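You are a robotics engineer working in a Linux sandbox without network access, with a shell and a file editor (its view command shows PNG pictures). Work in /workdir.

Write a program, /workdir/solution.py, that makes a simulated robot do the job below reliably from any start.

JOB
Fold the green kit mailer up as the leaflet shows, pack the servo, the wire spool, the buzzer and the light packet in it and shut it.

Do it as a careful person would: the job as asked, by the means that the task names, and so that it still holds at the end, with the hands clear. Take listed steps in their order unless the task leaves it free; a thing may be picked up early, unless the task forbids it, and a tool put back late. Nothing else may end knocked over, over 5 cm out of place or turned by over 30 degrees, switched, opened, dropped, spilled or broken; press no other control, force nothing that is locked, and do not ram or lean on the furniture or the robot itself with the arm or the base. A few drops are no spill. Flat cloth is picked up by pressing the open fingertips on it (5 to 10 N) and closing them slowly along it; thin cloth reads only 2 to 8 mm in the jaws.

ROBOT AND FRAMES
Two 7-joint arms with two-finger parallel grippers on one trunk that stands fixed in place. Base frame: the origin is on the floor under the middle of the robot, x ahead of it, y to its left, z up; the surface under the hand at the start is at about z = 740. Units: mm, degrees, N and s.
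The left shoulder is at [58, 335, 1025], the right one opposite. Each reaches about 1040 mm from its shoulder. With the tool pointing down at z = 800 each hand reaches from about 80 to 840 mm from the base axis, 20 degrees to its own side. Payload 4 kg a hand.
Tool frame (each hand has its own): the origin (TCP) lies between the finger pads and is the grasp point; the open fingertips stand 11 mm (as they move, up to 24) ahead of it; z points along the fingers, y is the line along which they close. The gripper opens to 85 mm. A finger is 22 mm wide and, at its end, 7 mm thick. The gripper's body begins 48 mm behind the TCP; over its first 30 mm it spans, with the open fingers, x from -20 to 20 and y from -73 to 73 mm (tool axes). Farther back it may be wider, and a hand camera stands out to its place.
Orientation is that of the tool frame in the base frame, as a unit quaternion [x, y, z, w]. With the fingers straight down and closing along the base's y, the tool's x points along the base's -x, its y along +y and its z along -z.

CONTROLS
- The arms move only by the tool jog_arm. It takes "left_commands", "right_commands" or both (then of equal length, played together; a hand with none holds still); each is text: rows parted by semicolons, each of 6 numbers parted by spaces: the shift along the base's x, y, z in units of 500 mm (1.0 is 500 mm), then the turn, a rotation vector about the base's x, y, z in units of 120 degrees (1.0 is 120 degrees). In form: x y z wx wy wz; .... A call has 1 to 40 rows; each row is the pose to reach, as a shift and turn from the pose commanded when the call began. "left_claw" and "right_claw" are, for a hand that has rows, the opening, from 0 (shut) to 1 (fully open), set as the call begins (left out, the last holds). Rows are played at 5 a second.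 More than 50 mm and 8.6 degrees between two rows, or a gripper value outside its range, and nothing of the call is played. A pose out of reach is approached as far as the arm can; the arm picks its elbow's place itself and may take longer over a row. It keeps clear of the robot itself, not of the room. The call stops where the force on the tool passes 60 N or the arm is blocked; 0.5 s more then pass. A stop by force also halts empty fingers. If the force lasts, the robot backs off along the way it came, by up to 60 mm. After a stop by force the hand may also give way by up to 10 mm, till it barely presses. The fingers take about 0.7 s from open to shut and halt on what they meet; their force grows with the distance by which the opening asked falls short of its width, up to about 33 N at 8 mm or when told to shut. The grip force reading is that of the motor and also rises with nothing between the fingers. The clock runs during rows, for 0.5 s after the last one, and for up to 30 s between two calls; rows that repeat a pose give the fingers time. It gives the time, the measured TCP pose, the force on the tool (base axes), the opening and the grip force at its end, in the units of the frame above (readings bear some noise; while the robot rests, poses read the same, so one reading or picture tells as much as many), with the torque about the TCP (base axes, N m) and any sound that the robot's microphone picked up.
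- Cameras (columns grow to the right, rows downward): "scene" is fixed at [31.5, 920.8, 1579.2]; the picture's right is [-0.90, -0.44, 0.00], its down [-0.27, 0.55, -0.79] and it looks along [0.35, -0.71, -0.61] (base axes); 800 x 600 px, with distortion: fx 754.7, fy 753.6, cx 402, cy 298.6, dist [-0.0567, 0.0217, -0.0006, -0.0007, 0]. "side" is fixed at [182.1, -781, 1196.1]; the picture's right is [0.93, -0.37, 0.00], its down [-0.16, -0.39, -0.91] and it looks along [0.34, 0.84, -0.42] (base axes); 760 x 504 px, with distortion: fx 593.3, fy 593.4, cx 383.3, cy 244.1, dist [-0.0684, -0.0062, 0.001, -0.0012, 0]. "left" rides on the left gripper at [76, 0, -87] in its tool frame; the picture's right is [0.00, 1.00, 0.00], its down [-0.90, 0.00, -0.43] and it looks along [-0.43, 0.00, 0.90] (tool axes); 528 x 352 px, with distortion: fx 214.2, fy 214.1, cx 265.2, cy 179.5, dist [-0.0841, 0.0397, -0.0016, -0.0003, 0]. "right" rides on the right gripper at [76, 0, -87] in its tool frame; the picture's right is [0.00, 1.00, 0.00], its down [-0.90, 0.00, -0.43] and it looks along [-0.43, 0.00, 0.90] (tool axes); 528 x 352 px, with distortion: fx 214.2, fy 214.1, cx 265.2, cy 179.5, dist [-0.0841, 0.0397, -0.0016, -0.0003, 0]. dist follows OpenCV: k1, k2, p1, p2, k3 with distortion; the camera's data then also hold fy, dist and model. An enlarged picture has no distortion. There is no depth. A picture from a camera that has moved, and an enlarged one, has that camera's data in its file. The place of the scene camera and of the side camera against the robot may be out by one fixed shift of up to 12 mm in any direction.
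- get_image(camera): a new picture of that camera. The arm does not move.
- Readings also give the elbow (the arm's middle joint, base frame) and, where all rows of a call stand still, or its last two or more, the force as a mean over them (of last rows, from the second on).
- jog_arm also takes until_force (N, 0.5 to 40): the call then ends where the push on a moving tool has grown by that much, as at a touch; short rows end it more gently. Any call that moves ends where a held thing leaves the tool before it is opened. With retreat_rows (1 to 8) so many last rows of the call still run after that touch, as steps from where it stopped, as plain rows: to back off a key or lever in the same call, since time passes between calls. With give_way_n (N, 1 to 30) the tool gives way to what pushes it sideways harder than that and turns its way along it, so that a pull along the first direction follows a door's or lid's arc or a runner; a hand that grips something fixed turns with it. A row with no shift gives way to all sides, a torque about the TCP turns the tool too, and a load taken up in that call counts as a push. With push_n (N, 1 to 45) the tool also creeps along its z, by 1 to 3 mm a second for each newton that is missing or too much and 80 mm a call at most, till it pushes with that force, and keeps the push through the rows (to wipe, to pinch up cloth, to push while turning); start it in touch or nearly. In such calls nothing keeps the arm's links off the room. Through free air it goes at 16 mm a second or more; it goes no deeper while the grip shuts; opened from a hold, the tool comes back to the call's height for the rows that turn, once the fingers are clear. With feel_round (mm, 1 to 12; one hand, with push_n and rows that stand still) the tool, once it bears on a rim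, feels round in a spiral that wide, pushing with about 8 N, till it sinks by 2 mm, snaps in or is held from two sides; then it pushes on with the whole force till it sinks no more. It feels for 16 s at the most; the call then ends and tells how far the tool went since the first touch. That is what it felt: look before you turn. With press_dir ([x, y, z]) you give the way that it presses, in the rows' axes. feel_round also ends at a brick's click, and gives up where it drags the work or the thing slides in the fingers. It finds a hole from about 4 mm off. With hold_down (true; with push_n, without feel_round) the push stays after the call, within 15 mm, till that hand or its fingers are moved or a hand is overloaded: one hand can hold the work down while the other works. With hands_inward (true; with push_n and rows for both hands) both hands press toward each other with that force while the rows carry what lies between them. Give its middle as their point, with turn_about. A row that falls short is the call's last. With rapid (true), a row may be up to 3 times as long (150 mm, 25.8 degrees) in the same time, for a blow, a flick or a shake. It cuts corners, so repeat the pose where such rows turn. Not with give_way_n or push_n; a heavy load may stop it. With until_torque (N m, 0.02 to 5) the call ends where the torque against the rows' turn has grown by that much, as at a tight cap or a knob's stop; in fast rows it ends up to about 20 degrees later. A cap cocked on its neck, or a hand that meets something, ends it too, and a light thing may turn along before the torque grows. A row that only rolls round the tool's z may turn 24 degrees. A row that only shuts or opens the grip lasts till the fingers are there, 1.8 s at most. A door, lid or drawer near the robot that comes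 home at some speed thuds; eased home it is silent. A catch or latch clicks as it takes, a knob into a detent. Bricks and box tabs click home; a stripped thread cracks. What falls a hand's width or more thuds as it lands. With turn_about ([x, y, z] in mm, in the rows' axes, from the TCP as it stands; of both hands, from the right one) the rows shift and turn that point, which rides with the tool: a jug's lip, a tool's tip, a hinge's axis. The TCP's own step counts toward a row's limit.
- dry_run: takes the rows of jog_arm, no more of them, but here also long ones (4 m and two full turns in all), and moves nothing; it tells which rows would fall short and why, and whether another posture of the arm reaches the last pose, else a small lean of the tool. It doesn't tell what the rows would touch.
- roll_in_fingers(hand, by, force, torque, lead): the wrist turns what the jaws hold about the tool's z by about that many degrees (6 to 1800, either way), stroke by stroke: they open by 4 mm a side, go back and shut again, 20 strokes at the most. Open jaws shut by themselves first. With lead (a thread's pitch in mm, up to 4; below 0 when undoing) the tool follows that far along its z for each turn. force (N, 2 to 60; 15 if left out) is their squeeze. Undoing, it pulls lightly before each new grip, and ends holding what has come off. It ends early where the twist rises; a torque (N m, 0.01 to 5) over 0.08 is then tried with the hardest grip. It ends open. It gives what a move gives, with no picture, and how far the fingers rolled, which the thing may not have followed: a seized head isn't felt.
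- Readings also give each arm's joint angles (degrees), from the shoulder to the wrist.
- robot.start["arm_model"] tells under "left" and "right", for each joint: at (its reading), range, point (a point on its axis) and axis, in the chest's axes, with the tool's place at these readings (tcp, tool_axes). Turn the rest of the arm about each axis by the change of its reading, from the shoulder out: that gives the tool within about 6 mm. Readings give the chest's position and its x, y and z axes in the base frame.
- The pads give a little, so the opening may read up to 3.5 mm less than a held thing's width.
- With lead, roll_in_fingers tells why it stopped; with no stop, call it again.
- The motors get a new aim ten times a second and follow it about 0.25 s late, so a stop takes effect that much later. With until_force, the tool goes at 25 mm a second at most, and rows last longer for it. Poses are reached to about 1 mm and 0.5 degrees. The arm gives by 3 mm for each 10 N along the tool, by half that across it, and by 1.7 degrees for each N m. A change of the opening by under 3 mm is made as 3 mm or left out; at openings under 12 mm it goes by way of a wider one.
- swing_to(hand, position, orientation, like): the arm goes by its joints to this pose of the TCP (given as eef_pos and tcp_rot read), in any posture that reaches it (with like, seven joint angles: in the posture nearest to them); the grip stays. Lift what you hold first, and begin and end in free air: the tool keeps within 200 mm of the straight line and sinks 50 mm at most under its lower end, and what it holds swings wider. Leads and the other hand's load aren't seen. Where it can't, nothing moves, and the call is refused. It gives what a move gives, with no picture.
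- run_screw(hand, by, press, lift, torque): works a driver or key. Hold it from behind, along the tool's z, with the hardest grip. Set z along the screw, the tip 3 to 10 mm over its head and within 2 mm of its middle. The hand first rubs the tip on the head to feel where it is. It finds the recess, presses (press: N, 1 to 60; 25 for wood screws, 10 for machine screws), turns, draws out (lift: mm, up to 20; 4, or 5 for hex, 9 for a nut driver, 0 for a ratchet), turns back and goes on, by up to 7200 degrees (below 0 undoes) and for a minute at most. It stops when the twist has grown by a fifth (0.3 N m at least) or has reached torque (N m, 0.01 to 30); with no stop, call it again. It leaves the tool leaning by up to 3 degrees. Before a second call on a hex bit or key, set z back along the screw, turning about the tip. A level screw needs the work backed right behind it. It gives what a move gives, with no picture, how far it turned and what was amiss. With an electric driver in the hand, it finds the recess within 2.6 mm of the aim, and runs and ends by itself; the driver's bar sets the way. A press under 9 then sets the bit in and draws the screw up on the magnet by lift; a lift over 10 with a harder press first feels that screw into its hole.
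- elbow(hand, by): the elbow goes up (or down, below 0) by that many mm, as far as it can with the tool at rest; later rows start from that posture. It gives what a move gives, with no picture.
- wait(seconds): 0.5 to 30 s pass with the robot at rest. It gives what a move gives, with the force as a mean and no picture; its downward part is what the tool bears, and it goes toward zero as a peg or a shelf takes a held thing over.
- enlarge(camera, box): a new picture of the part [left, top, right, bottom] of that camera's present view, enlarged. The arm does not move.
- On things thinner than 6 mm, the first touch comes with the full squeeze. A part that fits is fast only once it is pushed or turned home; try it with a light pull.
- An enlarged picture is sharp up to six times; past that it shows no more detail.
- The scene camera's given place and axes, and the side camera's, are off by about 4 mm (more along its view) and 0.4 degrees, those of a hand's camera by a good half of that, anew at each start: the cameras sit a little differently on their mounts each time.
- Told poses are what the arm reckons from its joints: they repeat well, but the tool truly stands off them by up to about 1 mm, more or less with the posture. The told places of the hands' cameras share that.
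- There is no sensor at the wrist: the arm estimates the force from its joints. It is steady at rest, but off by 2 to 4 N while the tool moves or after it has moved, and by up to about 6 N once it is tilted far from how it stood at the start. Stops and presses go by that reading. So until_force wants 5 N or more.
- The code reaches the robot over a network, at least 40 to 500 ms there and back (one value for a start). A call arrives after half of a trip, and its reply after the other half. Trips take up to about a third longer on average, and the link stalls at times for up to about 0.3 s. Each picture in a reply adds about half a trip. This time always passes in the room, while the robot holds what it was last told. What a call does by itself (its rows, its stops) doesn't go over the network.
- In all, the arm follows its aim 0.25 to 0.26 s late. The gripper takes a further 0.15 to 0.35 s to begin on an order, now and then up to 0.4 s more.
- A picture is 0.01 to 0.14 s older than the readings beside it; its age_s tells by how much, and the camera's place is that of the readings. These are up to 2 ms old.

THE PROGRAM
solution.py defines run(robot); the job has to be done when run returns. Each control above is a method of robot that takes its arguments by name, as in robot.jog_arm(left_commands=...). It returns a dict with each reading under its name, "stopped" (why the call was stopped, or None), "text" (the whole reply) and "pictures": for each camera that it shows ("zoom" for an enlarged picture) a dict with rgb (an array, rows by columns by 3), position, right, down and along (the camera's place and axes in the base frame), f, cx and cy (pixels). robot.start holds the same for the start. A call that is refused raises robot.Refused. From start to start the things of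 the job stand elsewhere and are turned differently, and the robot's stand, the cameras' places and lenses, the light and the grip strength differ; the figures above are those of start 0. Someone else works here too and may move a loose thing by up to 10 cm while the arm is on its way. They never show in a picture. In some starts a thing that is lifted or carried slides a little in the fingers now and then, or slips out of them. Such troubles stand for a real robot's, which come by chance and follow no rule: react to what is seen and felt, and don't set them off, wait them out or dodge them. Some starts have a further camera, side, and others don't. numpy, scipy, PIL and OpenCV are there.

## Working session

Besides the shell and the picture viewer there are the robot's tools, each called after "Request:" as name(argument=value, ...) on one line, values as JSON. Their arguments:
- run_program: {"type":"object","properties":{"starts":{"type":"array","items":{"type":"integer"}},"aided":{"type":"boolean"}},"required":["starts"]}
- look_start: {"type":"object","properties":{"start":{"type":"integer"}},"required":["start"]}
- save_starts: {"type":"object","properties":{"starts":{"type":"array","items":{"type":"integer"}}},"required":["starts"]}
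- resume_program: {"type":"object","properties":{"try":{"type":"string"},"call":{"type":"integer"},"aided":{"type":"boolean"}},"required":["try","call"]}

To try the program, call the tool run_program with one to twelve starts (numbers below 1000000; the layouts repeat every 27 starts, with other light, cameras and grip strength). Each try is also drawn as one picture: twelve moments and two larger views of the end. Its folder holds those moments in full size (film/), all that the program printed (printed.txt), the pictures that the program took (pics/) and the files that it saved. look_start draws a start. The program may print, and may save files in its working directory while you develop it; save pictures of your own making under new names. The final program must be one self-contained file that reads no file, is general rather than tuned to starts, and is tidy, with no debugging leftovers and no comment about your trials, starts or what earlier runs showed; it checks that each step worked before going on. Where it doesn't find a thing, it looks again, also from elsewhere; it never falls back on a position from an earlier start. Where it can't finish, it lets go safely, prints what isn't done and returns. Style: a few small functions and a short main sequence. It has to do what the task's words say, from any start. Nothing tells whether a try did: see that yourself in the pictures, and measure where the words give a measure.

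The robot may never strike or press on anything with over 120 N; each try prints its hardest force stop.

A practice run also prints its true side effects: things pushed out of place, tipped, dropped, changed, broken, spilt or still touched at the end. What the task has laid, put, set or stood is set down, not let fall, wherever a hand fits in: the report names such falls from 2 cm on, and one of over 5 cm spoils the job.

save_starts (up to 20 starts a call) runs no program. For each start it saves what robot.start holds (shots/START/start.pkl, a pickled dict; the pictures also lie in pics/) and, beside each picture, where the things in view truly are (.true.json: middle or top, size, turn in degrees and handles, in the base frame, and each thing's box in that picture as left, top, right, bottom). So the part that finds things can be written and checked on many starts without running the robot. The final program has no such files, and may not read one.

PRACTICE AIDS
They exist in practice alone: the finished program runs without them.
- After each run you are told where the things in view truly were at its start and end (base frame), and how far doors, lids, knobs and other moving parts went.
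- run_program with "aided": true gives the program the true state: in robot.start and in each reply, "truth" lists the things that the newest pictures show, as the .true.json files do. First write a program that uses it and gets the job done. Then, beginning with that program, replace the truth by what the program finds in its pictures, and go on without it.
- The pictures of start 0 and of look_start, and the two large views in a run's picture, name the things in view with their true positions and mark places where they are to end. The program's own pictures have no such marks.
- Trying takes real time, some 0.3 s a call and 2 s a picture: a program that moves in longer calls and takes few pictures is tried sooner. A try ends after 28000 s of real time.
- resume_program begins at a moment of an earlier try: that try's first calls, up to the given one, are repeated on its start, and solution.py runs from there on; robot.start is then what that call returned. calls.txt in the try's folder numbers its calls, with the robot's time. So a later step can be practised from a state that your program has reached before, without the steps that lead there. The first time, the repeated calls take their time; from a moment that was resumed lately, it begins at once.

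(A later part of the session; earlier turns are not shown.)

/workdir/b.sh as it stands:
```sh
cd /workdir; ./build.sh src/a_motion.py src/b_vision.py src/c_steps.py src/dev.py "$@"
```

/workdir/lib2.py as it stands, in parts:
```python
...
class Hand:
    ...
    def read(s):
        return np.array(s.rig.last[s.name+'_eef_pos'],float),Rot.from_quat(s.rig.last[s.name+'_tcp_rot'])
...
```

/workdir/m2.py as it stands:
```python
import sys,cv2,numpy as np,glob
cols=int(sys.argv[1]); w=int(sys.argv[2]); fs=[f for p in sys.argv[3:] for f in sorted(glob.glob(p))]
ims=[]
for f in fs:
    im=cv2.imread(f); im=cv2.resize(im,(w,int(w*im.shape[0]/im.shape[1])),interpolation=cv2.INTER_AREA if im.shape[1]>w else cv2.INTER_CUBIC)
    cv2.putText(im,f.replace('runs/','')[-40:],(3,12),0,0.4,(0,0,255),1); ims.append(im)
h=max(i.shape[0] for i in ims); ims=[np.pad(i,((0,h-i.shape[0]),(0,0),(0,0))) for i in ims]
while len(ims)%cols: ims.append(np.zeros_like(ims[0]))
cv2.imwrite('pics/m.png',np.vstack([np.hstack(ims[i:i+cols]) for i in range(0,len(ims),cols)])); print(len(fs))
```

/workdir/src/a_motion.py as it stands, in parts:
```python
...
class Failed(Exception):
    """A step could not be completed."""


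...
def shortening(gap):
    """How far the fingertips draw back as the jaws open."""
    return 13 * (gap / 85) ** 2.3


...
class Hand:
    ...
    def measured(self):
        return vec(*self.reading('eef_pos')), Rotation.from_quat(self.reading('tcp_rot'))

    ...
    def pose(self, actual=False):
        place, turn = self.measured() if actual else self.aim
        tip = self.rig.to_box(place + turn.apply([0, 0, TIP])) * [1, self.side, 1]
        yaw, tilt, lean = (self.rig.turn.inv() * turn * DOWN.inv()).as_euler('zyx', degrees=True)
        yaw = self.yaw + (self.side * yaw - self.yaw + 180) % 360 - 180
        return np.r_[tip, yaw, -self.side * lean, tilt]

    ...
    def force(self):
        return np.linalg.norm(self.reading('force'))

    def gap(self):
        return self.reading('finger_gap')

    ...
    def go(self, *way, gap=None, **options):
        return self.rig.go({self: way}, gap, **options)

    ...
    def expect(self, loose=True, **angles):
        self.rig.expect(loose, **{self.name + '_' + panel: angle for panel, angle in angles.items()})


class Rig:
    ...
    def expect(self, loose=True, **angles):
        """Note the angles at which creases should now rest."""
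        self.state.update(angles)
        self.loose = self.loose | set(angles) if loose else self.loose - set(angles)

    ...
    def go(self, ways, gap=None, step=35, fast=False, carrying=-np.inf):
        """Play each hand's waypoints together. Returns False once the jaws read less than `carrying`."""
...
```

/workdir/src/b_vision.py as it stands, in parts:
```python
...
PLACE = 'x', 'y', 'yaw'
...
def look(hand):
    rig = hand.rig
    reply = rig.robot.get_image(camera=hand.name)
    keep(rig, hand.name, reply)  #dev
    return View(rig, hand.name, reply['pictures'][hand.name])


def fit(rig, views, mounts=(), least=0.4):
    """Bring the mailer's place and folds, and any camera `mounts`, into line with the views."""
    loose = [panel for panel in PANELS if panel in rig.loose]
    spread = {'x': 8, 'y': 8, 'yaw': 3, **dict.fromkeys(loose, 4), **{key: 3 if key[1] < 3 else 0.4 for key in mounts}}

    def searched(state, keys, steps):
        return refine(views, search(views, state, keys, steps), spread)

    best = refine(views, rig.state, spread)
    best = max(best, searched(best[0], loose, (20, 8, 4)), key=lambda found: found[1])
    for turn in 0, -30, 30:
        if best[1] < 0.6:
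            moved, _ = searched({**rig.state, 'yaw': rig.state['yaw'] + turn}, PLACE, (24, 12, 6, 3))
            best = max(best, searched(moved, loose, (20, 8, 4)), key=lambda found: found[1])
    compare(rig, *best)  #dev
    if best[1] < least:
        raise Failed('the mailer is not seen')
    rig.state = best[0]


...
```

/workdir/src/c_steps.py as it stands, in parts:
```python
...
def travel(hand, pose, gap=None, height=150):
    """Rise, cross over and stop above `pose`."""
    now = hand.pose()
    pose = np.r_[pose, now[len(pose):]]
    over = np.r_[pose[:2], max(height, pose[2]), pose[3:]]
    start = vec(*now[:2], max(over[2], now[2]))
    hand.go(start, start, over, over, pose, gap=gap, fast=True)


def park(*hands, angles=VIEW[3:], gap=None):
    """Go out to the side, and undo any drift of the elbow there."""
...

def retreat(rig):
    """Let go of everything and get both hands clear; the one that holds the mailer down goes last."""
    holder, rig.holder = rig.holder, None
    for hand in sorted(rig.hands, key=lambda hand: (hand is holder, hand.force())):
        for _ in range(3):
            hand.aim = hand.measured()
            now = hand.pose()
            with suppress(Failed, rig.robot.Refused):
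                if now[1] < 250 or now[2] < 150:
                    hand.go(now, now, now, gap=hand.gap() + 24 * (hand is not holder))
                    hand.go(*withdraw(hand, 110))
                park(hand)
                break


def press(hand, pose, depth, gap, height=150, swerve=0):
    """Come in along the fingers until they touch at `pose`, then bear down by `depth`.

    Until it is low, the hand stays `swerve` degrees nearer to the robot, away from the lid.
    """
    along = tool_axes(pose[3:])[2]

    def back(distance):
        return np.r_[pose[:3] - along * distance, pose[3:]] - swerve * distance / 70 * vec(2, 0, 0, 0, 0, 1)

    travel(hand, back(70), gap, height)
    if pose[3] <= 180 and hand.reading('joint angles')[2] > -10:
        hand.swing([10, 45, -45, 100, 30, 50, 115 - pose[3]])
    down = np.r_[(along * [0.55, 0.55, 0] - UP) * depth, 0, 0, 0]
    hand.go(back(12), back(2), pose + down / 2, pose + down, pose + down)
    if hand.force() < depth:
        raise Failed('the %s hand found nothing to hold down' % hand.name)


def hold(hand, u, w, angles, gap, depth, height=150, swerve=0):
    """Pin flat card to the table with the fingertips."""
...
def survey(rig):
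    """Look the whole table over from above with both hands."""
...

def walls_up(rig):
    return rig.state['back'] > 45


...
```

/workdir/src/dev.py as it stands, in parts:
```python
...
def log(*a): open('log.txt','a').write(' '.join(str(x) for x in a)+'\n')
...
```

```bash
cd /workdir && grep -E "^[.T!] (28[0-9]|29[0-9]|30[0-9]|31[0-9]) " runs/068_start8/log.txt | sed 's/ j\[[^]]*\]//g' | cut -c1-150; grep -E "^[.T!] (21[0-9]|22[0-9]|23[0-9]|24[0-9]) " runs/068_start8/log.txt | sed 's/ j\[[^]]*\]//g' | cut -c1-150 | tail -14; ls runs/068_start8/film; python3 m2.py 2 600 runs/068_start8/s031_raise_back_r.jpg runs/068_start8/s032_raise_back_r.jpg runs/068_start8/film/09*.png runs/068_start8/film/10*.png
```

```text
. 283 lift_lid r 119.6 229.0 130.5 110 -0 -0 F[ 1 -1  2] e[-0.4 -1.   0.5] g85
. 286 travel r 178.1 102.4 45.1 109 1 2 F[1 0 1] e[-0.  -0.9  0.6] g85
. 290 lift_lid r 47.1 108.5 121.5 93 11 2 F[ 1 -1  3] e[ 0.5 -0.7  0.5] g85
T 290 70 : box 375 -2 yaw 1; RLW 4; FW 90; BW 67; RFE -27; L 17; LFE -27
. 292 lift_lid r 149.3 103.3 57.2 106 1 3 F[ 2 -1  2] e[ 0.  -0.1  0.1] g85
. 295 lift_lid l -19.8 203.6 98.0 0 0 -0 F[-2  0  1] e[ 0.2  0.6 -2. ] g84
. 304 travel l -0.1 212.9 65.4 270 8 0 F[-1 -1  2] e[-0.1  0.9 -2.4] g60
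. 306 press l -0.3 202.4 -13.0 270 8 -0 F[-2  2 21] e[-0.3  1.4  4.6] g86
T 306 switched : box 375 -2 yaw 1; L 8; LFE -27; BW 26
. 310 lift_lid r -49.1 100.2 77.5 90 15 -2 F[ 2  4 42] e[ 8.6 -0.9 16.8] g86
T 310 133 : box 335 2 yaw -9; RLW 2; RFE -27; LFE -27
. 314 lift_lid r 150.1 228.5 200.0 96 9 2 F[2 0 1] e[ 0.1 -1.5  0. ] g85
. 319 park r -9.9 253.8 160.2 -0 35 -0 F[-2 -3  1] e[ 0.1 -1.2  0.2] g0
! 319 TROUBLE raise_back the mailer is not seen
. 219 travel r 181.3 102.4 14.8 110 1 3 F[0 1 3] e[0.8 0.  0.9] g85
. 221 pry r 180.9 102.3 -11.2 110 1 3 F[1 1 7] e[ 0.4 -0.   1.9] g86
. 223 pry r 172.5 98.8 -11.6 110 1 2 F[9 3 7] e[7.  1.9 4.6] g86
. 225 pry r 124.9 101.8 93.5 106 0 2 F[4 3 2] e[2.5 1.6 0. ] g85
T 225 pried : box 375 -2 yaw 2; RLW 7; FW 90; BW 31; L 22; RFE -27; LFE -27
. 227 pry r 178.1 103.0 18.5 109 1 3 F[-2  1  0] e[-0.  -0.3 -0.4] g85
. 231 lift_lid r 47.2 108.4 121.0 93 11 2 F[ 2 -1  0] e[ 0.7 -0.8  0.5] g85
T 231 70 : box 375 -2 yaw 2; RLW 6; FW 90; BW 65; RFE -27; L 19; LFE -27
. 233 lift_lid r 150.1 103.0 56.8 106 0 2 F[ 0 -1  0] e[ 0.8 -0.4  0.3] g85
. 236 lift_lid l -20.1 202.6 100.0 0 0 0 F[-1 -1  1] e[-0.1 -0.4  0. ] g85
. 245 travel l -0.1 212.3 67.9 270 8 0 F[0 1 1] e[-0.1  0.4  0.2] g60
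. 248 press l 0.3 201.9 -3.5 270 8 0 F[-5  5 40] e[ 0.3  0.9 14.1] g67
T 248 switched : box 375 -2 yaw 2; L 8; LFE -27; BW 26
! 249 note l -0.1 201.7 -3.0 270 7 0 F[-1  1  3] e[0. 0. 0.] g70 r 151.0 103.3 57.3 106 1 2 F[ 2 -2  1] e[0. 0. 0.] g85 stopped in row 1 (left hand): 
00_0s.png
01_35s.png
02_56s.png
03_74s.png
04_97s.png
05_117s.png
06_151s.png
07_183s.png
08_219s.png
09_259s.png
10_310s.png
11_361s.png
4
```

View /workdir/pics/m.png

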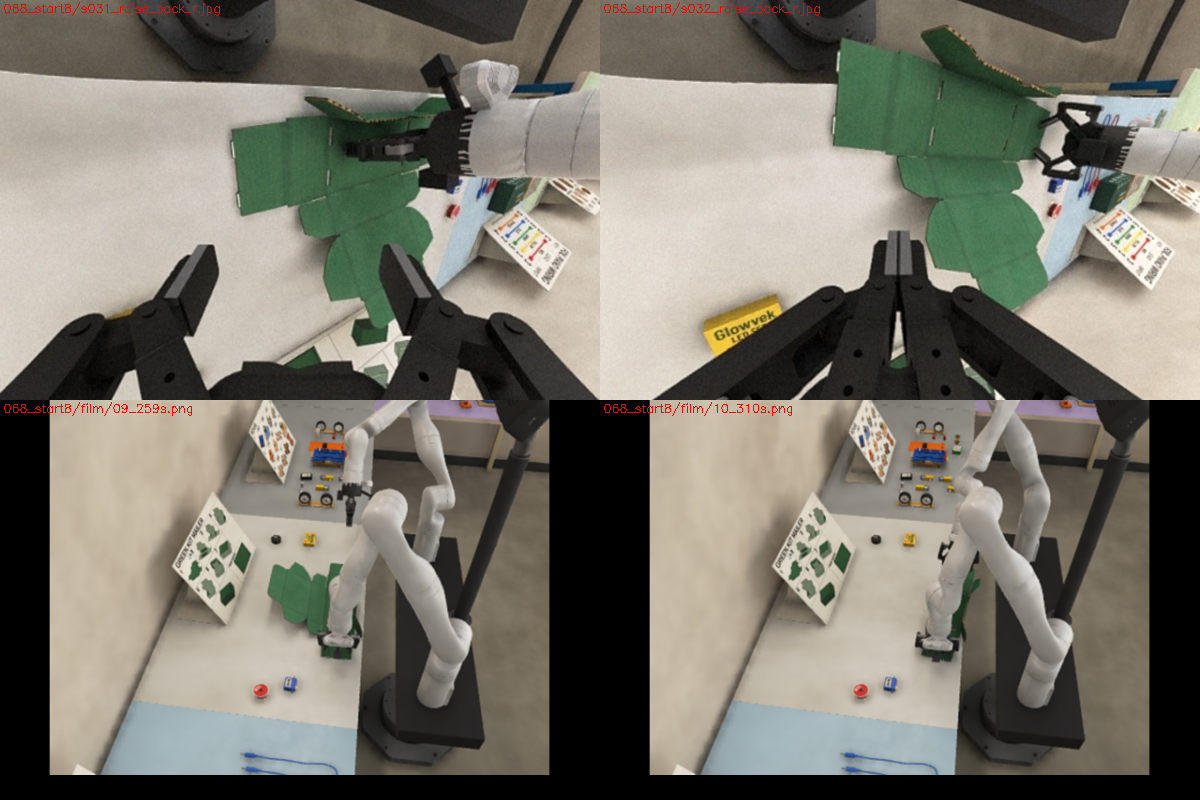

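```bash
cd /workdir && grep -H -E "press l [-0-9.]+ 20[0-9.]+ [-0-9.]+ 27[01] [789]" runs/0[4-6]*_start*/log.txt | sed 's/ j\[[^]]*\]//g; s/runs\///; s/\/log.txt:/ /; s/  */ /g; s/\[ /[/g' | awk '{print $1,$8,$12,$13,$14,$NF}' | awk '{g=$NF; c[g]++; if (substr(g,2)+0>74) print} END{for(k in c) printf "%s:%d ",k,c[k]; print ""}' | tail -30
```

```text
067_start13 -11.9 F[-2 3 26] g85
068_start8 -13.0 F[-2 2 21] g86
g85:1 g58:1 g67:3 g86:1 g68:2 g69:4 g60:1 g70:6 g71:1 g62:4 g63:7 g64:20 g65:9 g66:12 
```

```bash
cd /workdir && python3 - <<'P'
s=open('src/c_steps.py').read()
old="""            hand.aim = hand.measured()
            now = hand.pose()
            with suppress(Failed, rig.robot.Refused):
"""
new="""            now = hand.pose()
            with suppress(Failed, rig.robot.Refused):
"""
assert old in s; s=s.replace(old,new)
old="""    hand.go(back(12), back(2), pose + down / 2, pose + down, pose + down)
    if hand.force() < depth:
"""
new="""    hand.go(back(12), back(2), pose + down / 2, pose + down, pose + down)
    drawn_back = shortening(hand.gap()) - shortening(gap)       # the load may spread the fingers
    if drawn_back > 5:
        hand.go(*[back(-drawn_back)[:3] + down[:3]] * 2, step=4)
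    if hand.force() < depth:
"""
assert old in s; s=s.replace(old,new)
old="""def walls_up(rig):
"""
new="""def find_mailer(rig):
    \"\"\"Look for the mailer again, from above and from both sides.\"\"\"
    survey(rig)
    park(*rig.hands)
    fit(rig, rig.overview + [look(hand) for hand in rig.hands])


def walls_up(rig):
"""
assert old in s; s=s.replace(old,new)
old="""            retreat(rig)
    return False
"""
new="""            retreat(rig)
            if isinstance(trouble, Lost):
                with suppress(Failed, rig.robot.Refused):
                    find_mailer(rig)
    return False
"""
assert old in s; s=s.replace(old,new)
open('src/c_steps.py','w').write(s)
s=open('src/a_motion.py').read()
old='''    """A step could not be completed."""
'''
new=old+'''

class Lost(Failed):
    """The pictures do not show the mailer."""
'''
assert old in s; s=s.replace(old,new)
open('src/a_motion.py','w').write(s)
s=open('src/b_vision.py').read()
old="raise Failed('the mailer is not seen')"
assert old in s; s=s.replace(old,"raise Lost('the mailer is not seen')")
open('src/b_vision.py','w').write(s)
P
cat > x_force.py <<'P'
TABLE_={112: [('70', 1,(40,0,10))], 386: [('swept', 1,(-40,50,-15))], 116: [('side', 1,(30,-60,20))], 298: [('deep',0,0)], 316: [('133', 1,(45,10,-12))], 210: [('switched', 1,(42,-5,10)),('deep',0,0)], 290: [('overbent', 2,(60,60,0))], 177: [('squeezed', 2,(-50,-50,25))], 388: [('creased', 1,(50,70,-20))], 159: [('deep',0,0),('servo', 2,(-60,60,10))]}

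PLAN={}; SEEN={}
_begin=begin
def begin(rig):
    _begin(rig); PLAN.update({p[:2]:p[2] for p in TABLE_[min(TABLE_,key=lambda y:abs(y-rig.reply['left_eef_pos'][1]))]}); log('!','PLAN',PLAN)
_note=note
def note(rig,name=''):
    _note(rig,name); SEEN[name]=SEEN.get(name,0)+1
    if (name,SEEN[name]) in PLAN:
        for k,d in zip(PLACE,PLAN[name,SEEN[name]]): rig.state[k]+=d
        if name in('switched','70'): rig.expect(back=58, lid=-8, flap=0, left_back_ear=-15, right_back_ear=-15)
        raise Lost('forced at '+name)
_hold=hold
def hold(hand,u,w,angles,gap,depth,**k):
    _hold(hand,u,w,angles,gap,depth+3*(gap==60 and ('deep',0) in PLAN),**k)
P
./b.sh x_force.py
```

```text
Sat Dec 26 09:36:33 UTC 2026
```

Request:
run_program(starts=[0,1,3,5,6,8,11,12,13,14], aided=true)

```text
start 0: the program ran to its end; ended at 937 s after 369 calls; force stops 0; side effects: none; picture: runs/069_start0/film.png
truly, at the start (base frame, mm): green kit mailer middle [407.0, 42.0, 741.0], turned -91.0 degrees; servo middle [498.0, 348.0, 749.0], turned 148.0 degrees; green kit mailer inside top [411.0, 42.0, 743.0], turned -91.0 degrees; wire spool middle [597.0, 232.0, 750.0], turned 51.0 degrees; buzzer middle [467.0, -369.0, 748.0], turned 72.0 degrees; light packet middle [706.0, -250.0, 749.0], turned -162.0 degrees; green kit mailer right back ear middle [492.0, -79.0, 741.0], turned to 0.0 degrees (shut 90.0, open 0.0); green kit mailer left back ear middle [496.0, 161.0, 741.0], turned to 0.0 degrees (shut 90.0, open 0.0); green kit mailer left inner wall middle [411.0, 242.0, 741.0], turned to 0.0 degrees (shut 90.0, open 0.0); green kit mailer right inner wall middle [404.0, -157.0, 741.0], turned to 0.0 degrees (shut 90.0, open 0.0); green kit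 mailer left lid wing middle [584.0, 150.0, 741.0], turned to 0.0 degrees (shut 90.0, open 0.0); green kit mailer right wall top middle [404.0, -122.0, 741.0], turned to 0.0 degrees (shut 90.0, open 0.0); green kit mailer right lid wing middle [580.0, -71.0, 741.0], turned to 0.0 degrees (shut 90.0, open 0.0); green kit mailer left wall top middle [410.0, 207.0, 741.0], turned to 0.0 degrees (shut 90.0, open 0.0); green kit mailer right outer wall middle [405.0, -88.0, 741.0], turned to -0.0 degrees (shut 90.0, open 0.0); green kit mailer left outer wall middle [410.0, 172.0, 741.0], turned to -0.0 degrees (shut 90.0, open 0.0)
truly, at the end (base frame, mm): green kit mailer middle [449.0, -9.0, 741.0], turned -91.0 degrees; servo middle [478.0, -42.0, 752.0], turned 91.0 degrees; green kit mailer inside top [453.0, -9.0, 743.0], turned -91.0 degrees; wire spool middle [477.0, 20.0, 753.0], turned 47.0 degrees; buzzer middle [428.0, 39.0, 751.0], turned 72.0 degrees; light packet middle [424.0, -30.0, 752.0], turned -92.0 degrees; green kit mailer left wall top middle [450.0, 86.0, 804.0], turned to 94.6 degrees (shut 90.0, open 0.0); green kit mailer right wall top middle [448.0, -104.0, 805.0], turned to 86.5 degrees (shut 90.0, open 0.0); green kit mailer left outer wall middle [450.0, 90.0, 773.0], turned to 89.6 degrees (shut 90.0, open 0.0); green kit mailer right outer wall middle [448.0, -108.0, 773.0], turned to 89.6 degrees (shut 90.0, open 0.0); green kit mailer left front ear middle [418.0, 86.0, 772.0], turned to 89.5 degrees (shut 90.0, open 0.0); green kit mailer right inner wall middle [448.0, -100.0, 774.0], turned to 92.9 degrees (shut 90.0, open 0.0); green kit mailer left inner wall middle [450.0, 82.0, 773.0], turned to 84.7 degrees (shut 90.0,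 open 0.0); green kit mailer left lid wing middle [451.0, 78.0, 779.0], turned to 90.8 degrees (shut 90.0, open 0.0); green kit mailer right front ear middle [416.0, -104.0, 772.0], turned to 89.5 degrees (shut 90.0, open 0.0); green kit mailer right back ear middle [479.0, -104.0, 771.0], turned to 89.5 degrees (shut 90.0, open 0.0)
truly, parts that move: green kit mailer right back ear turns from 90 (shut) to 0 (open) degrees: 0 at the start, -71.8 to 143.6 on the way, 89.5 at the end; green kit mailer left back ear turns from 90 (shut) to 0 (open) degrees: 0 at the start, -71.8 to 144.3 on the way, 89.5 at the end; green kit mailer left inner wall turns from 90 (shut) to 0 (open) degrees: 0 at the start, 0 to 99.7 on the way, 84.7 at the end; green kit mailer right inner wall turns from 90 (shut) to 0 (open) degrees: 0 at the start, 0 to 109.8 on the way, 92.9 at the end; green kit mailer left lid wing turns from 90 (shut) to 0 (open) degrees: 0 at the start, 0 to 157.1 on the way, 90.8 at the end; green kit mailer right wall top turns from 90 (shut) to 0 (open) degrees: 0 at the start, -0.2 to 91.2 on the way, 86.5 at the end; green kit mailer right lid wing turns from 90 (shut) to 0 (open) degrees: 0 at the start, -0.2 to 157.8 on the way, 91.8 at the end; green kit mailer left wall top turns from 90 (shut) to 0 (open) degrees: 0 at the start, -0.7 to 99.5 on the way, 94.6 at the end
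The mailer is folded, packed and shut.

start 1: the program ran to its end; ended at 171 s after 103 calls; force stops 0; side effects: none; picture: runs/069_start1/film.png
truly, at the start (base frame, mm): green kit mailer middle [321.0, -24.0, 741.0], turned -64.0 degrees; servo middle [312.0, 317.0, 749.0], turned 172.0 degrees; green kit mailer inside top [325.0, -22.0, 743.0], turned -64.0 degrees; wire spool middle [492.0, 276.0, 750.0], turned -35.0 degrees; buzzer middle [459.0, -379.0, 748.0], turned -138.0 degrees; light packet middle [334.0, -411.0, 749.0], turned 178.0 degrees; green kit mailer tuck flap middle [553.0, 87.0, 741.0], turned to -0.0 degrees (shut 90.0, open 0.0); green kit mailer lid middle [479.0, 51.0, 741.0], turned to -0.0 degrees (shut 90.0, open 0.0); green kit mailer left lid wing middle [431.0, 151.0, 741.0], turned to 0.0 degrees (shut 90.0, open 0.0); green kit mailer right inner wall middle [407.0, -204.0, 741.0], turned to 0.0 degrees (shut 90.0, open 0.0); green kit mailer right wall top middle [393.0, -173.0, 741.0], turned to 0.0 degrees (shut 90.0, open 0.0); green kit mailer right lid wing middle [527.0, -48.0, 741.0], turned to 0.0 degrees (shut 90.0, open 0.0); green kit mailer back wall middle [401.0, 14.0, 741.0], turned to -0.0 degrees (shut 90.0, open 0.0); green kit mailer left back ear middle [348.0, 121.0, 741.0], turned to 0.0 degrees (shut 90.0, open 0.0); green kit mailer right outer wall middle [377.0, -141.0, 741.0], turned to -0.0 degrees (shut 90.0, open 0.0); leaflet middle [751.0, -74.0, 873.0], turned -96.0 degrees
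truly, at the end (base frame, mm): green kit mailer middle [321.0, -24.0, 741.0], turned -64.0 degrees; servo middle [560.0, 356.0, 749.0], turned 178.0 degrees; green kit mailer inside top [325.0, -22.0, 743.0], turned -64.0 degrees; wire spool middle [542.0, 298.0, 750.0], turned -40.0 degrees; buzzer middle [459.0, -379.0, 748.0], turned -138.0 degrees; light packet middle [334.0, -411.0, 749.0], turned 178.0 degrees; green kit mailer right inner wall middle [407.0, -204.0, 741.0], turned to 0.0 degrees (shut 90.0, open 0.0); green kit mailer left back ear middle [348.0, 121.0, 741.0], turned to 0.0 degrees (shut 90.0, open 0.0); green kit mailer left lid wing middle [431.0, 151.0, 741.0], turned to 0.0 degrees (shut 90.0, open 0.0); green kit mailer right wall top middle [393.0, -173.0, 741.0], turned to 0.0 degrees (shut 90.0, open 0.0); green kit mailer right front ear middle [295.0, -170.0, 741.0], turned to -0.0 degrees (shut 90.0, open 0.0); green kit mailer left inner wall middle [235.0, 155.0, 741.0], turned to 0.0 degrees (shut 90.0, open 0.0); green kit mailer left wall top middle [250.0, 124.0, 741.0], turned to 0.0 degrees (shut 90.0, open 0.0); green kit mailer right outer wall middle [377.0, -141.0, 741.0], turned to -0.0 degrees (shut 90.0, open 0.0); green kit mailer left outer wall middle [265.0, 93.0, 741.0], turned to -0.0 degrees (shut 90.0, open 0.0); green kit mailer right back ear middle [451.0, -95.0, 741.0], turned to 0.0 degrees (shut 90.0, open 0.0)
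truly, parts that move: green kit mailer tuck flap turns from 90 (shut) to 0 (open) degrees: -0 at the start, -0 to -0 on the way, -0 at the end; green kit mailer lid turns from 90 (shut) to 0 (open) degrees: -0 at the start, -0 to -0 on the way, -0 at the end; green kit mailer left lid wing turns from 90 (shut) to 0 (open) degrees: 0 at the start, 0 to 0 on the way, 0 at the end; green kit mailer right inner wall turns from 90 (shut) to 0 (open) degrees: 0 at the start, 0 to 0 on the way, 0 at the end; green kit mailer right wall top turns from 90 (shut) to 0 (open) degrees: 0 at the start, 0 to 0 on the way, 0 at the end; green kit mailer right lid wing turns from 90 (shut) to 0 (open) degrees: 0 at the start, 0 to 0 on the way, 0 at the end; green kit mailer back wall turns from 90 (shut) to 0 (open) degrees: -0 at the start, -0 to -0 on the way, -0 at the end; green kit mailer left back ear turns from 90 (shut) to 0 (open) degrees: 0 at the start, 0 to 0 on the way, 0 at the end
Trouble: the fingers missed the wire spool
Trouble: a finger came down on the wire spool
Trouble: a finger came down on the wire spool
Trouble: a finger came down on the wire spool
Trouble: a finger came down on the wire spool
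Trouble: a finger came down on the wire spool
Not done: move the wire spool aside; move the buzzer aside; move the light packet aside; square the blank; raise the front wall; raise the back wall; centre the mailer; fold the right ears in; fold the left ears in; raise the left side; raise the right side; roll the right side in; roll the left side in; pack the servo; pack the wire spool; pack the buzzer; pack the light packet; bend the left wing; bend the right wing; bend the tuck flap; shut the lid

start 3: the program ran to its end; ended at 427 s after 193 calls; force stops 0; side effects: none; picture: runs/069_start3/film.png
truly, at the start (base frame, mm): green kit mailer middle [353.0, -69.0, 741.0], turned -78.0 degrees; servo middle [443.0, 199.0, 749.0], turned 46.0 degrees; green kit mailer inside top [357.0, -68.0, 743.0], turned -78.0 degrees; wire spool middle [573.0, 167.0, 750.0], turned -162.0 degrees; buzzer middle [468.0, -345.0, 748.0], turned -88.0 degrees; light packet middle [287.0, -415.0, 749.0], turned 111.0 degrees; green kit mailer left back ear middle [412.0, 67.0, 741.0], turned to 0.0 degrees (shut 90.0, open 0.0); green kit mailer left lid wing middle [500.0, 76.0, 741.0], turned to 0.0 degrees (shut 90.0, open 0.0); green kit mailer right inner wall middle [395.0, -263.0, 741.0], turned to 0.0 degrees (shut 90.0, open 0.0); green kit mailer right wall top middle [388.0, -230.0, 741.0], turned to 0.0 degrees (shut 90.0, open 0.0); green kit mailer left wall top middle [318.0, 92.0, 741.0], turned to 0.0 degrees (shut 90.0, open 0.0); green kit mailer left outer wall middle [325.0, 58.0, 741.0], turned to -0.0 degrees (shut 90.0, open 0.0); green kit mailer left inner wall middle [310.0, 126.0, 741.0], turned to 0.0 degrees (shut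 90.0, open 0.0); green kit mailer right back ear middle [463.0, -167.0, 741.0], turned to 0.0 degrees (shut 90.0, open 0.0); green kit mailer back wall middle [439.0, -50.0, 741.0], turned to -0.0 degrees (shut 90.0, open 0.0); green kit mailer lid middle [523.0, -32.0, 741.0], turned to -0.0 degrees (shut 90.0, open 0.0)
truly, at the end (base frame, mm): green kit mailer middle [337.0, 5.0, 764.0], turned -91.0 degrees; servo middle [559.0, 435.0, 749.0], turned -91.0 degrees; green kit mailer inside top [341.0, 5.0, 764.0], turned -91.0 degrees; wire spool middle [650.0, 356.0, 750.0], turned -162.0 degrees; buzzer middle [468.0, -345.0, 748.0], turned -88.0 degrees; light packet middle [500.0, -435.0, 749.0], turned 90.0 degrees; green kit mailer left inner wall middle [341.0, 204.0, 764.0], turned to -0.0 degrees (shut 90.0, open 0.0); green kit mailer right inner wall middle [334.0, -194.0, 764.0], turned to -0.0 degrees (shut 90.0, open 0.0); green kit mailer left front ear middle [287.0, 123.0, 818.0], turned to -28.0 degrees (shut 90.0, open 0.0); green kit mailer right front ear middle [283.0, -111.0, 818.0], turned to -28.0 degrees (shut 90.0, open 0.0); green kit mailer left wall top middle [340.0, 170.0, 764.0], turned to 0.6 degrees (shut 90.0, open 0.0); green kit mailer right wall top middle [334.0, -160.0, 764.0], turned to 0.6 degrees (shut 90.0, open 0.0); green kit mailer left outer wall middle [339.0, 135.0, 764.0], turned to 0.1 degrees (shut 90.0, open 0.0); green kit mailer right outer wall middle [335.0, -125.0, 764.0], turned to 0.2 degrees (shut 90.0, open 0.0); green kit mailer left back ear middle [421.0, 123.0, 742.0], turned to 0.0 degrees (shut 90.0, open 0.0); green kit mailer right back ear middle [417.0, -116.0, 742.0], turned to 0.1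 degrees (shut 90.0, open 0.0)
truly, parts that move: green kit mailer left back ear turns from 90 (shut) to 0 (open) degrees: 0 at the start, 0 to 0.1 on the way, 0 at the end; green kit mailer left lid wing turns from 90 (shut) to 0 (open) degrees: 0 at the start, 0 to 0.1 on the way, 0.1 at the end; green kit mailer right inner wall turns from 90 (shut) to 0 (open) degrees: 0 at the start, 0 to 0 on the way, -0 at the end; green kit mailer right wall top turns from 90 (shut) to 0 (open) degrees: 0 at the start, 0 to 0.8 on the way, 0.6 at the end; green kit mailer left wall top turns from 90 (shut) to 0 (open) degrees: 0 at the start, 0 to 0.8 on the way, 0.6 at the end; green kit mailer left outer wall turns from 90 (shut) to 0 (open) degrees: -0 at the start, -0.1 to 0.1 on the way, 0.1 at the end; green kit mailer left inner wall turns from 90 (shut) to 0 (open) degrees: 0 at the start, 0 to 0 on the way, -0 at the end; green kit mailer right back ear turns from 90 (shut) to 0 (open) degrees: 0 at the start, 0 to 0.1 on the way, 0.1 at the end
Trouble: forced at 70
Trouble: the mailer is not seen
Trouble: the mailer is not seen
Trouble: the mailer has moved
Trouble: the mailer has moved
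Trouble: the mailer has moved
Not done: raise the back wall; centre the mailer; fold the right ears in; fold the left ears in; raise the left side; raise the right side; roll the right side in; roll the left side in; pack the servo; pack the wire spool; pack the buzzer; pack the light packet; bend the left wing; bend the right wing; bend the tuck flap; shut the lid

start 5: the program ran to its end; ended at 908 s after 405 calls; force stops 0; side effects: none; picture: runs/069_start5/film.png
truly, at the start (base frame, mm): green kit mailer middle [406.0, 92.0, 741.0], turned -73.0 degrees; servo middle [579.0, 380.0, 749.0], turned -178.0 degrees; green kit mailer inside top [409.0, 93.0, 743.0], turned -73.0 degrees; wire spool middle [644.0, 305.0, 750.0], turned 148.0 degrees; buzzer middle [618.0, -76.0, 748.0], turned 148.0 degrees; light packet middle [495.0, -228.0, 749.0], turned -58.0 degrees; green kit mailer right inner wall middle [464.0, -98.0, 741.0], turned to 0.0 degrees (shut 90.0, open 0.0); green kit mailer right wall top middle [454.0, -66.0, 741.0], turned to 0.0 degrees (shut 90.0, open 0.0); green kit mailer right outer wall middle [443.0, -32.0, 741.0], turned to -0.0 degrees (shut 90.0, open 0.0); green kit mailer right back ear middle [523.0, 3.0, 741.0], turned to 0.0 degrees (shut 90.0, open 0.0); green kit mailer right front ear middle [358.0, -48.0, 741.0], turned to -0.0 degrees (shut 90.0, open 0.0); green kit mailer right lid wing middle [605.0, 38.0, 741.0], turned to 0.0 degrees (shut 90.0, open 0.0); green kit mailer left lid wing middle [541.0, 249.0, 741.0], turned to 0.0 degrees (shut 90.0, open 0.0); green kit mailer left back ear middle [453.0, 232.0, 741.0], turned to 0.0 degrees (shut 90.0, open 0.0); green kit mailer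 left inner wall middle [348.0, 283.0, 741.0], turned to 0.0 degrees (shut 90.0, open 0.0); green kit mailer left wall top middle [357.0, 250.0, 741.0], turned to 0.0 degrees (shut 90.0, open 0.0)
truly, at the end (base frame, mm): green kit mailer middle [449.0, -8.0, 741.0], turned -90.0 degrees; servo middle [478.0, -42.0, 752.0], turned 93.0 degrees; green kit mailer inside top [453.0, -8.0, 743.0], turned -90.0 degrees; wire spool middle [477.0, 21.0, 753.0], turned 148.0 degrees; buzzer middle [425.0, 38.0, 751.0], turned 150.0 degrees; light packet middle [422.0, -30.0, 752.0], turned 89.0 degrees; green kit mailer right wall top middle [449.0, -103.0, 805.0], turned to 84.9 degrees (shut 90.0, open 0.0); green kit mailer left wall top middle [449.0, 87.0, 804.0], turned to 94.2 degrees (shut 90.0, open 0.0); green kit mailer right outer wall middle [449.0, -106.0, 773.0], turned to 89.6 degrees (shut 90.0, open 0.0); green kit mailer left outer wall middle [449.0, 91.0, 773.0], turned to 89.6 degrees (shut 90.0, open 0.0); green kit mailer right front ear middle [417.0, -103.0, 772.0], turned to 89.5 degrees (shut 90.0, open 0.0); green kit mailer right inner wall middle [449.0, -99.0, 774.0], turned to 94.4 degrees (shut 90.0, open 0.0); green kit mailer left front ear middle [417.0, 87.0, 772.0], turned to 89.5 degrees (shut 90.0, open 0.0); green kit mailer right lid wing middle [450.0, -94.0, 779.0], turned to 91.2 degrees (shut 90.0, open 0.0); green kit mailer left inner wall middle [449.0, 84.0, 773.0], turned to 85.1 degrees (shut 90.0, open 0.0); green kit mailer left lid wing middle [450.0, 79.0, 779.0], turned to 91.4 degrees (shut 90.0, open 0.0)
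truly, parts that move: green kit mailer right inner wall turns from 90 (shut) to 0 (open) degrees: 0 at the start, 0 to 109.1 on the way, 94.4 at the end; green kit mailer right wall top turns from 90 (shut) to 0 (open) degrees: 0 at the start, -0.2 to 87.3 on the way, 84.9 at the end; green kit mailer right outer wall turns from 90 (shut) to 0 (open) degrees: -0 at the start, -0.1 to 90.4 on the way, 89.6 at the end; green kit mailer right back ear turns from 90 (shut) to 0 (open) degrees: 0 at the start, -72.1 to 140.7 on the way, 89.5 at the end; green kit mailer right front ear turns from 90 (shut) to 0 (open) degrees: -0 at the start, -48.8 to 145.9 on the way, 89.5 at the end; green kit mailer right lid wing turns from 90 (shut) to 0 (open) degrees: 0 at the start, 0 to 159 on the way, 91.2 at the end; green kit mailer left lid wing turns from 90 (shut) to 0 (open) degrees: 0 at the start, 0 to 158.2 on the way, 91.4 at the end; green kit mailer left back ear turns from 90 (shut) to 0 (open) degrees: 0 at the start, -72.1 to 146.6 on the way, 89.5 at the end
Trouble: forced at swept
The mailer is folded, packed and shut.

start 6: the program ran to its end; ended at 990 s after 409 calls; force stops 0; side effects: none; picture: runs/069_start6/film.png
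truly, at the start (base frame, mm): green kit mailer middle [449.0, 9.0, 741.0], turned -116.0 degrees; servo middle [594.0, 271.0, 749.0], turned -177.0 degrees; green kit mailer inside top [453.0, 8.0, 743.0], turned -116.0 degrees; wire spool middle [617.0, 391.0, 750.0], turned 46.0 degrees; buzzer middle [610.0, -266.0, 748.0], turned 90.0 degrees; light packet middle [374.0, -277.0, 749.0], turned -44.0 degrees; green kit mailer left inner wall middle [536.0, 188.0, 741.0], turned to 0.0 degrees (shut 90.0, open 0.0); green kit mailer right lid wing middle [558.0, -166.0, 741.0], turned to 0.0 degrees (shut 90.0, open 0.0); green kit mailer right back ear middle [475.0, -136.0, 741.0], turned to 0.0 degrees (shut 90.0, open 0.0); green kit mailer left wall top middle [522.0, 158.0, 741.0], turned to 0.0 degrees (shut 90.0, open 0.0); green kit mailer left outer wall middle [506.0, 126.0, 741.0], turned to -0.0 degrees (shut 90.0, open 0.0); green kit mailer left front ear middle [424.0, 155.0, 741.0], turned to -0.0 degrees (shut 90.0, open 0.0); green kit mailer right inner wall middle [362.0, -170.0, 741.0], turned to 0.0 degrees (shut 90.0, open 0.0); green kit mailer right wall top middle [377.0, -139.0, 741.0], turned to 0.0 degrees (shut 90.0, open 0.0); green kit mailer lid middle [606.0, -67.0, 741.0], turned to -0.0 degrees (shut 90.0, open 0.0); green kit mailer right outer wall middle [393.0, -108.0, 741.0], turned to -0.0 degrees (shut 90.0, open 0.0)
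truly, at the end (base frame, mm): green kit mailer middle [451.0, -13.0, 741.0], turned -89.0 degrees; servo middle [480.0, -47.0, 752.0], turned 92.0 degrees; green kit mailer inside top [455.0, -13.0, 743.0], turned -89.0 degrees; wire spool middle [478.0, 15.0, 753.0], turned 46.0 degrees; buzzer middle [430.0, 34.0, 751.0], turned 90.0 degrees; light packet middle [428.0, -35.0, 752.0], turned 90.0 degrees; green kit mailer right wall top middle [453.0, -108.0, 805.0], turned to 88.3 degrees (shut 90.0, open 0.0); green kit mailer left wall top middle [450.0, 83.0, 804.0], turned to 93.6 degrees (shut 90.0, open 0.0); green kit mailer right outer wall middle [453.0, -111.0, 773.0], turned to 89.6 degrees (shut 90.0, open 0.0); green kit mailer left outer wall middle [450.0, 86.0, 773.0], turned to 89.6 degrees (shut 90.0, open 0.0); green kit mailer right front ear middle [421.0, -108.0, 772.0], turned to 89.5 degrees (shut 90.0, open 0.0); green kit mailer right inner wall middle [453.0, -104.0, 774.0], turned to 91.1 degrees (shut 90.0, open 0.0); green kit mailer right lid wing middle [454.0, -99.0, 779.0], turned to 91.9 degrees (shut 90.0, open 0.0); green kit mailer left front ear middle [418.0, 82.0, 772.0], turned to 89.5 degrees (shut 90.0, open 0.0); green kit mailer right back ear middle [484.0, -107.0, 771.0], turned to 89.5 degrees (shut 90.0, open 0.0); green kit mailer left inner wall middle [450.0, 79.0, 773.0], turned to 85.7 degrees (shut 90.0, open 0.0)
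truly, parts that move: green kit mailer left inner wall turns from 90 (shut) to 0 (open) degrees: 0 at the start, 0 to 111 on the way, 85.7 at the end; green kit mailer right lid wing turns from 90 (shut) to 0 (open) degrees: 0 at the start, -0.1 to 158.4 on the way, 91.9 at the end; green kit mailer right back ear turns from 90 (shut) to 0 (open) degrees: 0 at the start, -69.9 to 143 on the way, 89.5 at the end; green kit mailer left wall top turns from 90 (shut) to 0 (open) degrees: 0 at the start, -0.6 to 99.2 on the way, 93.6 at the end; green kit mailer left outer wall turns from 90 (shut) to 0 (open) degrees: -0 at the start, -0.2 to 90.4 on the way, 89.6 at the end; green kit mailer left front ear turns from 90 (shut) to 0 (open) degrees: -0 at the start, -49.3 to 148.4 on the way, 89.5 at the end; green kit mailer right inner wall turns from 90 (shut) to 0 (open) degrees: 0 at the start, 0 to 110.7 on the way, 91.1 at the end; green kit mailer right wall top turns from 90 (shut) to 0 (open) degrees: 0 at the start, -0.4 to 91.4 on the way, 88.3 at the end
Trouble: forced at 133
The mailer is folded, packed and shut.

start 8: the program ran to its end; ended at 986 s after 424 calls; force stops 0; side effects: none; picture: runs/069_start8/film.png
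truly, at the start (base frame, mm): green kit mailer middle [405.0, -1.0, 741.0], turned -67.0 degrees; servo middle [439.0, 254.0, 749.0], turned -139.0 degrees; green kit mailer inside top [409.0, 1.0, 743.0], turned -67.0 degrees; wire spool middle [591.0, 285.0, 750.0], turned -120.0 degrees; buzzer middle [670.0, -338.0, 748.0], turned -159.0 degrees; light packet middle [618.0, -181.0, 749.0], turned -6.0 degrees; green kit mailer left lid wing middle [523.0, 169.0, 741.0], turned to 0.0 degrees (shut 90.0, open 0.0); green kit mailer left back ear middle [438.0, 144.0, 741.0], turned to 0.0 degrees (shut 90.0, open 0.0); green kit mailer lid middle [566.0, 68.0, 741.0], turned to -0.0 degrees (shut 90.0, open 0.0); green kit mailer left wall top middle [340.0, 151.0, 741.0], turned to 0.0 degrees (shut 90.0, open 0.0); green kit mailer left outer wall middle [354.0, 119.0, 741.0], turned to -0.0 degrees (shut 90.0, open 0.0); green kit mailer back wall middle [486.0, 34.0, 741.0], turned to -0.0 degrees (shut 90.0, open 0.0); green kit mailer left inner wall middle [327.0, 182.0, 741.0], turned to 0.0 degrees (shut 90.0, open 0.0); green kit mailer tuck flap middle [642.0, 100.0, 741.0], turned to -0.0 degrees (shut 90.0, open 0.0); green kit mailer right inner wall middle [483.0, -184.0, 741.0], turned to 0.0 degrees (shut 90.0, open 0.0); green kit mailer right wall top middle [470.0, -152.0, 741.0], turned to 0.0 degrees (shut 90.0, open 0.0)
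truly, at the end (base frame, mm): green kit mailer middle [450.0, -8.0, 741.0], turned -89.0 degrees; servo middle [480.0, -42.0, 752.0], turned 92.0 degrees; green kit mailer inside top [454.0, -8.0, 743.0], turned -89.0 degrees; wire spool middle [477.0, 20.0, 753.0], turned -117.0 degrees; buzzer middle [426.0, 38.0, 751.0], turned -156.0 degrees; light packet middle [426.0, -30.0, 752.0], turned 91.0 degrees; green kit mailer right wall top middle [451.0, -103.0, 805.0], turned to 88.3 degrees (shut 90.0, open 0.0); green kit mailer left wall top middle [449.0, 87.0, 804.0], turned to 94.5 degrees (shut 90.0, open 0.0); green kit mailer right outer wall middle [451.0, -107.0, 773.0], turned to 89.6 degrees (shut 90.0, open 0.0); green kit mailer left outer wall middle [449.0, 90.0, 773.0], turned to 89.6 degrees (shut 90.0, open 0.0); green kit mailer right front ear middle [419.0, -104.0, 772.0], turned to 89.5 degrees (shut 90.0, open 0.0); green kit mailer right inner wall middle [451.0, -100.0, 774.0], turned to 91.1 degrees (shut 90.0, open 0.0); green kit mailer left front ear middle [417.0, 86.0, 772.0], turned to 89.5 degrees (shut 90.0, open 0.0); green kit mailer right lid wing middle [452.0, -94.0, 779.0], turned to 93.3 degrees (shut 90.0, open 0.0); green kit mailer right back ear middle [482.0, -103.0, 771.0], turned to 89.5 degrees (shut 90.0, open 0.0); green kit mailer left inner wall middle [449.0, 83.0, 773.0], turned to 84.9 degrees (shut 90.0, open 0.0)
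truly, parts that move: green kit mailer left lid wing turns from 90 (shut) to 0 (open) degrees: 0 at the start, 0 to 158.7 on the way, 92 at the end; green kit mailer left back ear turns from 90 (shut) to 0 (open) degrees: 0 at the start, -63.3 to 145.3 on the way, 89.7 at the end; green kit mailer lid turns from 90 (shut) to 0 (open) degrees: -0 at the start, -11 to 91.3 on the way, 91.2 at the end; green kit mailer left wall top turns from 90 (shut) to 0 (open) degrees: 0 at the start, -0.4 to 99 on the way, 94.5 at the end; green kit mailer left outer wall turns from 90 (shut) to 0 (open) degrees: -0 at the start, -0.1 to 90.4 on the way, 89.6 at the end; green kit mailer back wall turns from 90 (shut) to 0 (open) degrees: -0 at the start, -0 to 157.9 on the way, 91.2 at the end; green kit mailer left inner wall turns from 90 (shut) to 0 (open) degrees: 0 at the start, 0 to 100.7 on the way, 84.9 at the end; green kit mailer tuck flap turns from 90 (shut) to 0 (open) degrees: -0 at the start, -0.5 to 114.9 on the way, 88.3 at the end
Trouble: forced at switched
The mailer is folded, packed and shut.

start 11: the program ran to its end; ended at 933 s after 391 calls; force stops 0; side effects: none; picture: runs/069_start11/film.png
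truly, at the start (base frame, mm): green kit mailer middle [489.0, 33.0, 741.0], turned -101.0 degrees; servo middle [632.0, 261.0, 749.0], turned -104.0 degrees; green kit mailer inside top [493.0, 33.0, 743.0], turned -101.0 degrees; wire spool middle [445.0, 339.0, 750.0], turned -16.0 degrees; buzzer middle [656.0, -347.0, 748.0], turned -4.0 degrees; light packet middle [583.0, -242.0, 749.0], turned -9.0 degrees; green kit mailer left inner wall middle [526.0, 229.0, 741.0], turned to 0.0 degrees (shut 90.0, open 0.0); green kit mailer left wall top middle [520.0, 195.0, 741.0], turned to 0.0 degrees (shut 90.0, open 0.0); green kit mailer left outer wall middle [513.0, 161.0, 741.0], turned to -0.0 degrees (shut 90.0, open 0.0); green kit mailer left back ear middle [597.0, 135.0, 741.0], turned to 0.0 degrees (shut 90.0, open 0.0); green kit mailer right back ear middle [553.0, -100.0, 741.0], turned to 0.0 degrees (shut 90.0, open 0.0); green kit mailer left front ear middle [426.0, 167.0, 741.0], turned to -0.0 degrees (shut 90.0, open 0.0); green kit mailer right wall top middle [459.0, -129.0, 741.0], turned to 0.0 degrees (shut 90.0, open 0.0); green kit mailer right inner wall middle [453.0, -162.0, 741.0], turned to 0.0 degrees (shut 90.0, open 0.0); green kit mailer right outer wall middle [466.0, -94.0, 741.0], turned to -0.0 degrees (shut 90.0, open 0.0); green kit mailer right lid wing middle [641.0, -107.0, 741.0], turned to 0.0 degrees (shut 90.0, open 0.0)
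truly, at the end (base frame, mm): green kit mailer middle [449.0, -8.0, 741.0], turned -91.0 degrees; servo middle [476.0, -42.0, 752.0], turned -93.0 degrees; green kit mailer inside top [453.0, -8.0, 743.0], turned -91.0 degrees; wire spool middle [476.0, 21.0, 753.0], turned -16.0 degrees; buzzer middle [426.0, 39.0, 751.0], turned -6.0 degrees; light packet middle [424.0, -29.0, 752.0], turned 88.0 degrees; green kit mailer left wall top middle [450.0, 88.0, 804.0], turned to 94.5 degrees (shut 90.0, open 0.0); green kit mailer right wall top middle [448.0, -103.0, 805.0], turned to 86.7 degrees (shut 90.0, open 0.0); green kit mailer left outer wall middle [450.0, 91.0, 773.0], turned to 89.6 degrees (shut 90.0, open 0.0); green kit mailer right outer wall middle [448.0, -106.0, 773.0], turned to 89.6 degrees (shut 90.0, open 0.0); green kit mailer left front ear middle [418.0, 88.0, 772.0], turned to 89.5 degrees (shut 90.0, open 0.0); green kit mailer right inner wall middle [448.0, -99.0, 774.0], turned to 92.6 degrees (shut 90.0, open 0.0); green kit mailer left inner wall middle [450.0, 84.0, 773.0], turned to 84.9 degrees (shut 90.0, open 0.0); green kit mailer right front ear middle [416.0, -102.0, 772.0], turned to 89.5 degrees (shut 90.0, open 0.0); green kit mailer left lid wing middle [451.0, 79.0, 779.0], turned to 92.1 degrees (shut 90.0, open 0.0); green kit mailer right lid wing middle [449.0, -94.0, 779.0], turned to 92.1 degrees (shut 90.0, open 0.0)
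truly, parts that move: green kit mailer left inner wall turns from 90 (shut) to 0 (open) degrees: 0 at the start, 0 to 102.8 on the way, 84.9 at the end; green kit mailer left wall top turns from 90 (shut) to 0 (open) degrees: 0 at the start, -0.5 to 99 on the way, 94.5 at the end; green kit mailer left outer wall turns from 90 (shut) to 0 (open) degrees: -0 at the start, -0.9 to 90.4 on the way, 89.6 at the end; green kit mailer left back ear turns from 90 (shut) to 0 (open) degrees: 0 at the start, -50.7 to 145.8 on the way, 89.5 at the end; green kit mailer right back ear turns from 90 (shut) to 0 (open) degrees: 0 at the start, -50.7 to 143.7 on the way, 89.5 at the end; green kit mailer left front ear turns from 90 (shut) to 0 (open) degrees: -0 at the start, -53 to 145.3 on the way, 89.5 at the end; green kit mailer right wall top turns from 90 (shut) to 0 (open) degrees: 0 at the start, -0.2 to 90.8 on the way, 86.7 at the end; green kit mailer right inner wall turns from 90 (shut) to 0 (open) degrees: 0 at the start, 0 to 101 on the way, 92.6 at the end
Trouble: forced at overbent
The mailer is folded, packed and shut.

start 12: the program ran to its end; ended at 893 s after 416 calls; force stops 0; side effects: none; picture: runs/069_start12/film.png
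truly, at the start (base frame, mm): green kit mailer middle [398.0, 58.0, 741.0], turned -103.0 degrees; servo middle [615.0, 233.0, 749.0], turned 99.0 degrees; green kit mailer inside top [402.0, 57.0, 743.0], turned -103.0 degrees; wire spool middle [707.0, 226.0, 750.0], turned -161.0 degrees; buzzer middle [545.0, -271.0, 748.0], turned -15.0 degrees; light packet middle [433.0, -435.0, 749.0], turned 167.0 degrees; green kit mailer right inner wall middle [355.0, -136.0, 741.0], turned to 0.0 degrees (shut 90.0, open 0.0); green kit mailer right back ear middle [456.0, -78.0, 741.0], turned to 0.0 degrees (shut 90.0, open 0.0); green kit mailer right lid wing middle [545.0, -87.0, 741.0], turned to 0.0 degrees (shut 90.0, open 0.0); green kit mailer left outer wall middle [426.0, 185.0, 741.0], turned to -0.0 degrees (shut 90.0, open 0.0); green kit mailer left wall top middle [434.0, 219.0, 741.0], turned to 0.0 degrees (shut 90.0, open 0.0); green kit mailer right wall top middle [362.0, -103.0, 741.0], turned to 0.0 degrees (shut 90.0, open 0.0); green kit mailer left inner wall middle [441.0, 253.0, 741.0], turned to 0.0 degrees (shut 90.0, open 0.0); green kit mailer left back ear middle [508.0, 157.0, 741.0], turned to 0.0 degrees (shut 90.0, open 0.0); green kit mailer left front ear middle [339.0, 194.0, 741.0], turned to -0.0 degrees (shut 90.0, open 0.0); green kit mailer right outer wall middle [370.0, -69.0, 741.0], turned to -0.0 degrees (shut 90.0, open 0.0)
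truly, at the end (base frame, mm): green kit mailer middle [449.0, -8.0, 741.0], turned -90.0 degrees; servo middle [480.0, -42.0, 752.0], turned 91.0 degrees; green kit mailer inside top [453.0, -8.0, 743.0], turned -90.0 degrees; wire spool middle [478.0, 21.0, 753.0], turned -161.0 degrees; buzzer middle [426.0, 37.0, 751.0], turned -11.0 degrees; light packet middle [425.0, -30.0, 752.0], turned -90.0 degrees; green kit mailer right wall top middle [450.0, -103.0, 805.0], turned to 87.5 degrees (shut 90.0, open 0.0); green kit mailer left wall top middle [448.0, 87.0, 804.0], turned to 94.4 degrees (shut 90.0, open 0.0); green kit mailer right outer wall middle [450.0, -106.0, 773.0], turned to 89.6 degrees (shut 90.0, open 0.0); green kit mailer left outer wall middle [448.0, 91.0, 773.0], turned to 89.6 degrees (shut 90.0, open 0.0); green kit mailer left front ear middle [417.0, 87.0, 772.0], turned to 89.5 degrees (shut 90.0, open 0.0); green kit mailer right inner wall middle [450.0, -99.0, 774.0], turned to 91.8 degrees (shut 90.0, open 0.0); green kit mailer right front ear middle [418.0, -103.0, 772.0], turned to 89.5 degrees (shut 90.0, open 0.0); green kit mailer right lid wing middle [451.0, -94.0, 779.0], turned to 91.1 degrees (shut 90.0, open 0.0); green kit mailer right back ear middle [481.0, -103.0, 771.0], turned to 89.5 degrees (shut 90.0, open 0.0); green kit mailer left inner wall middle [449.0, 83.0, 773.0], turned to 84.9 degrees (shut 90.0, open 0.0)
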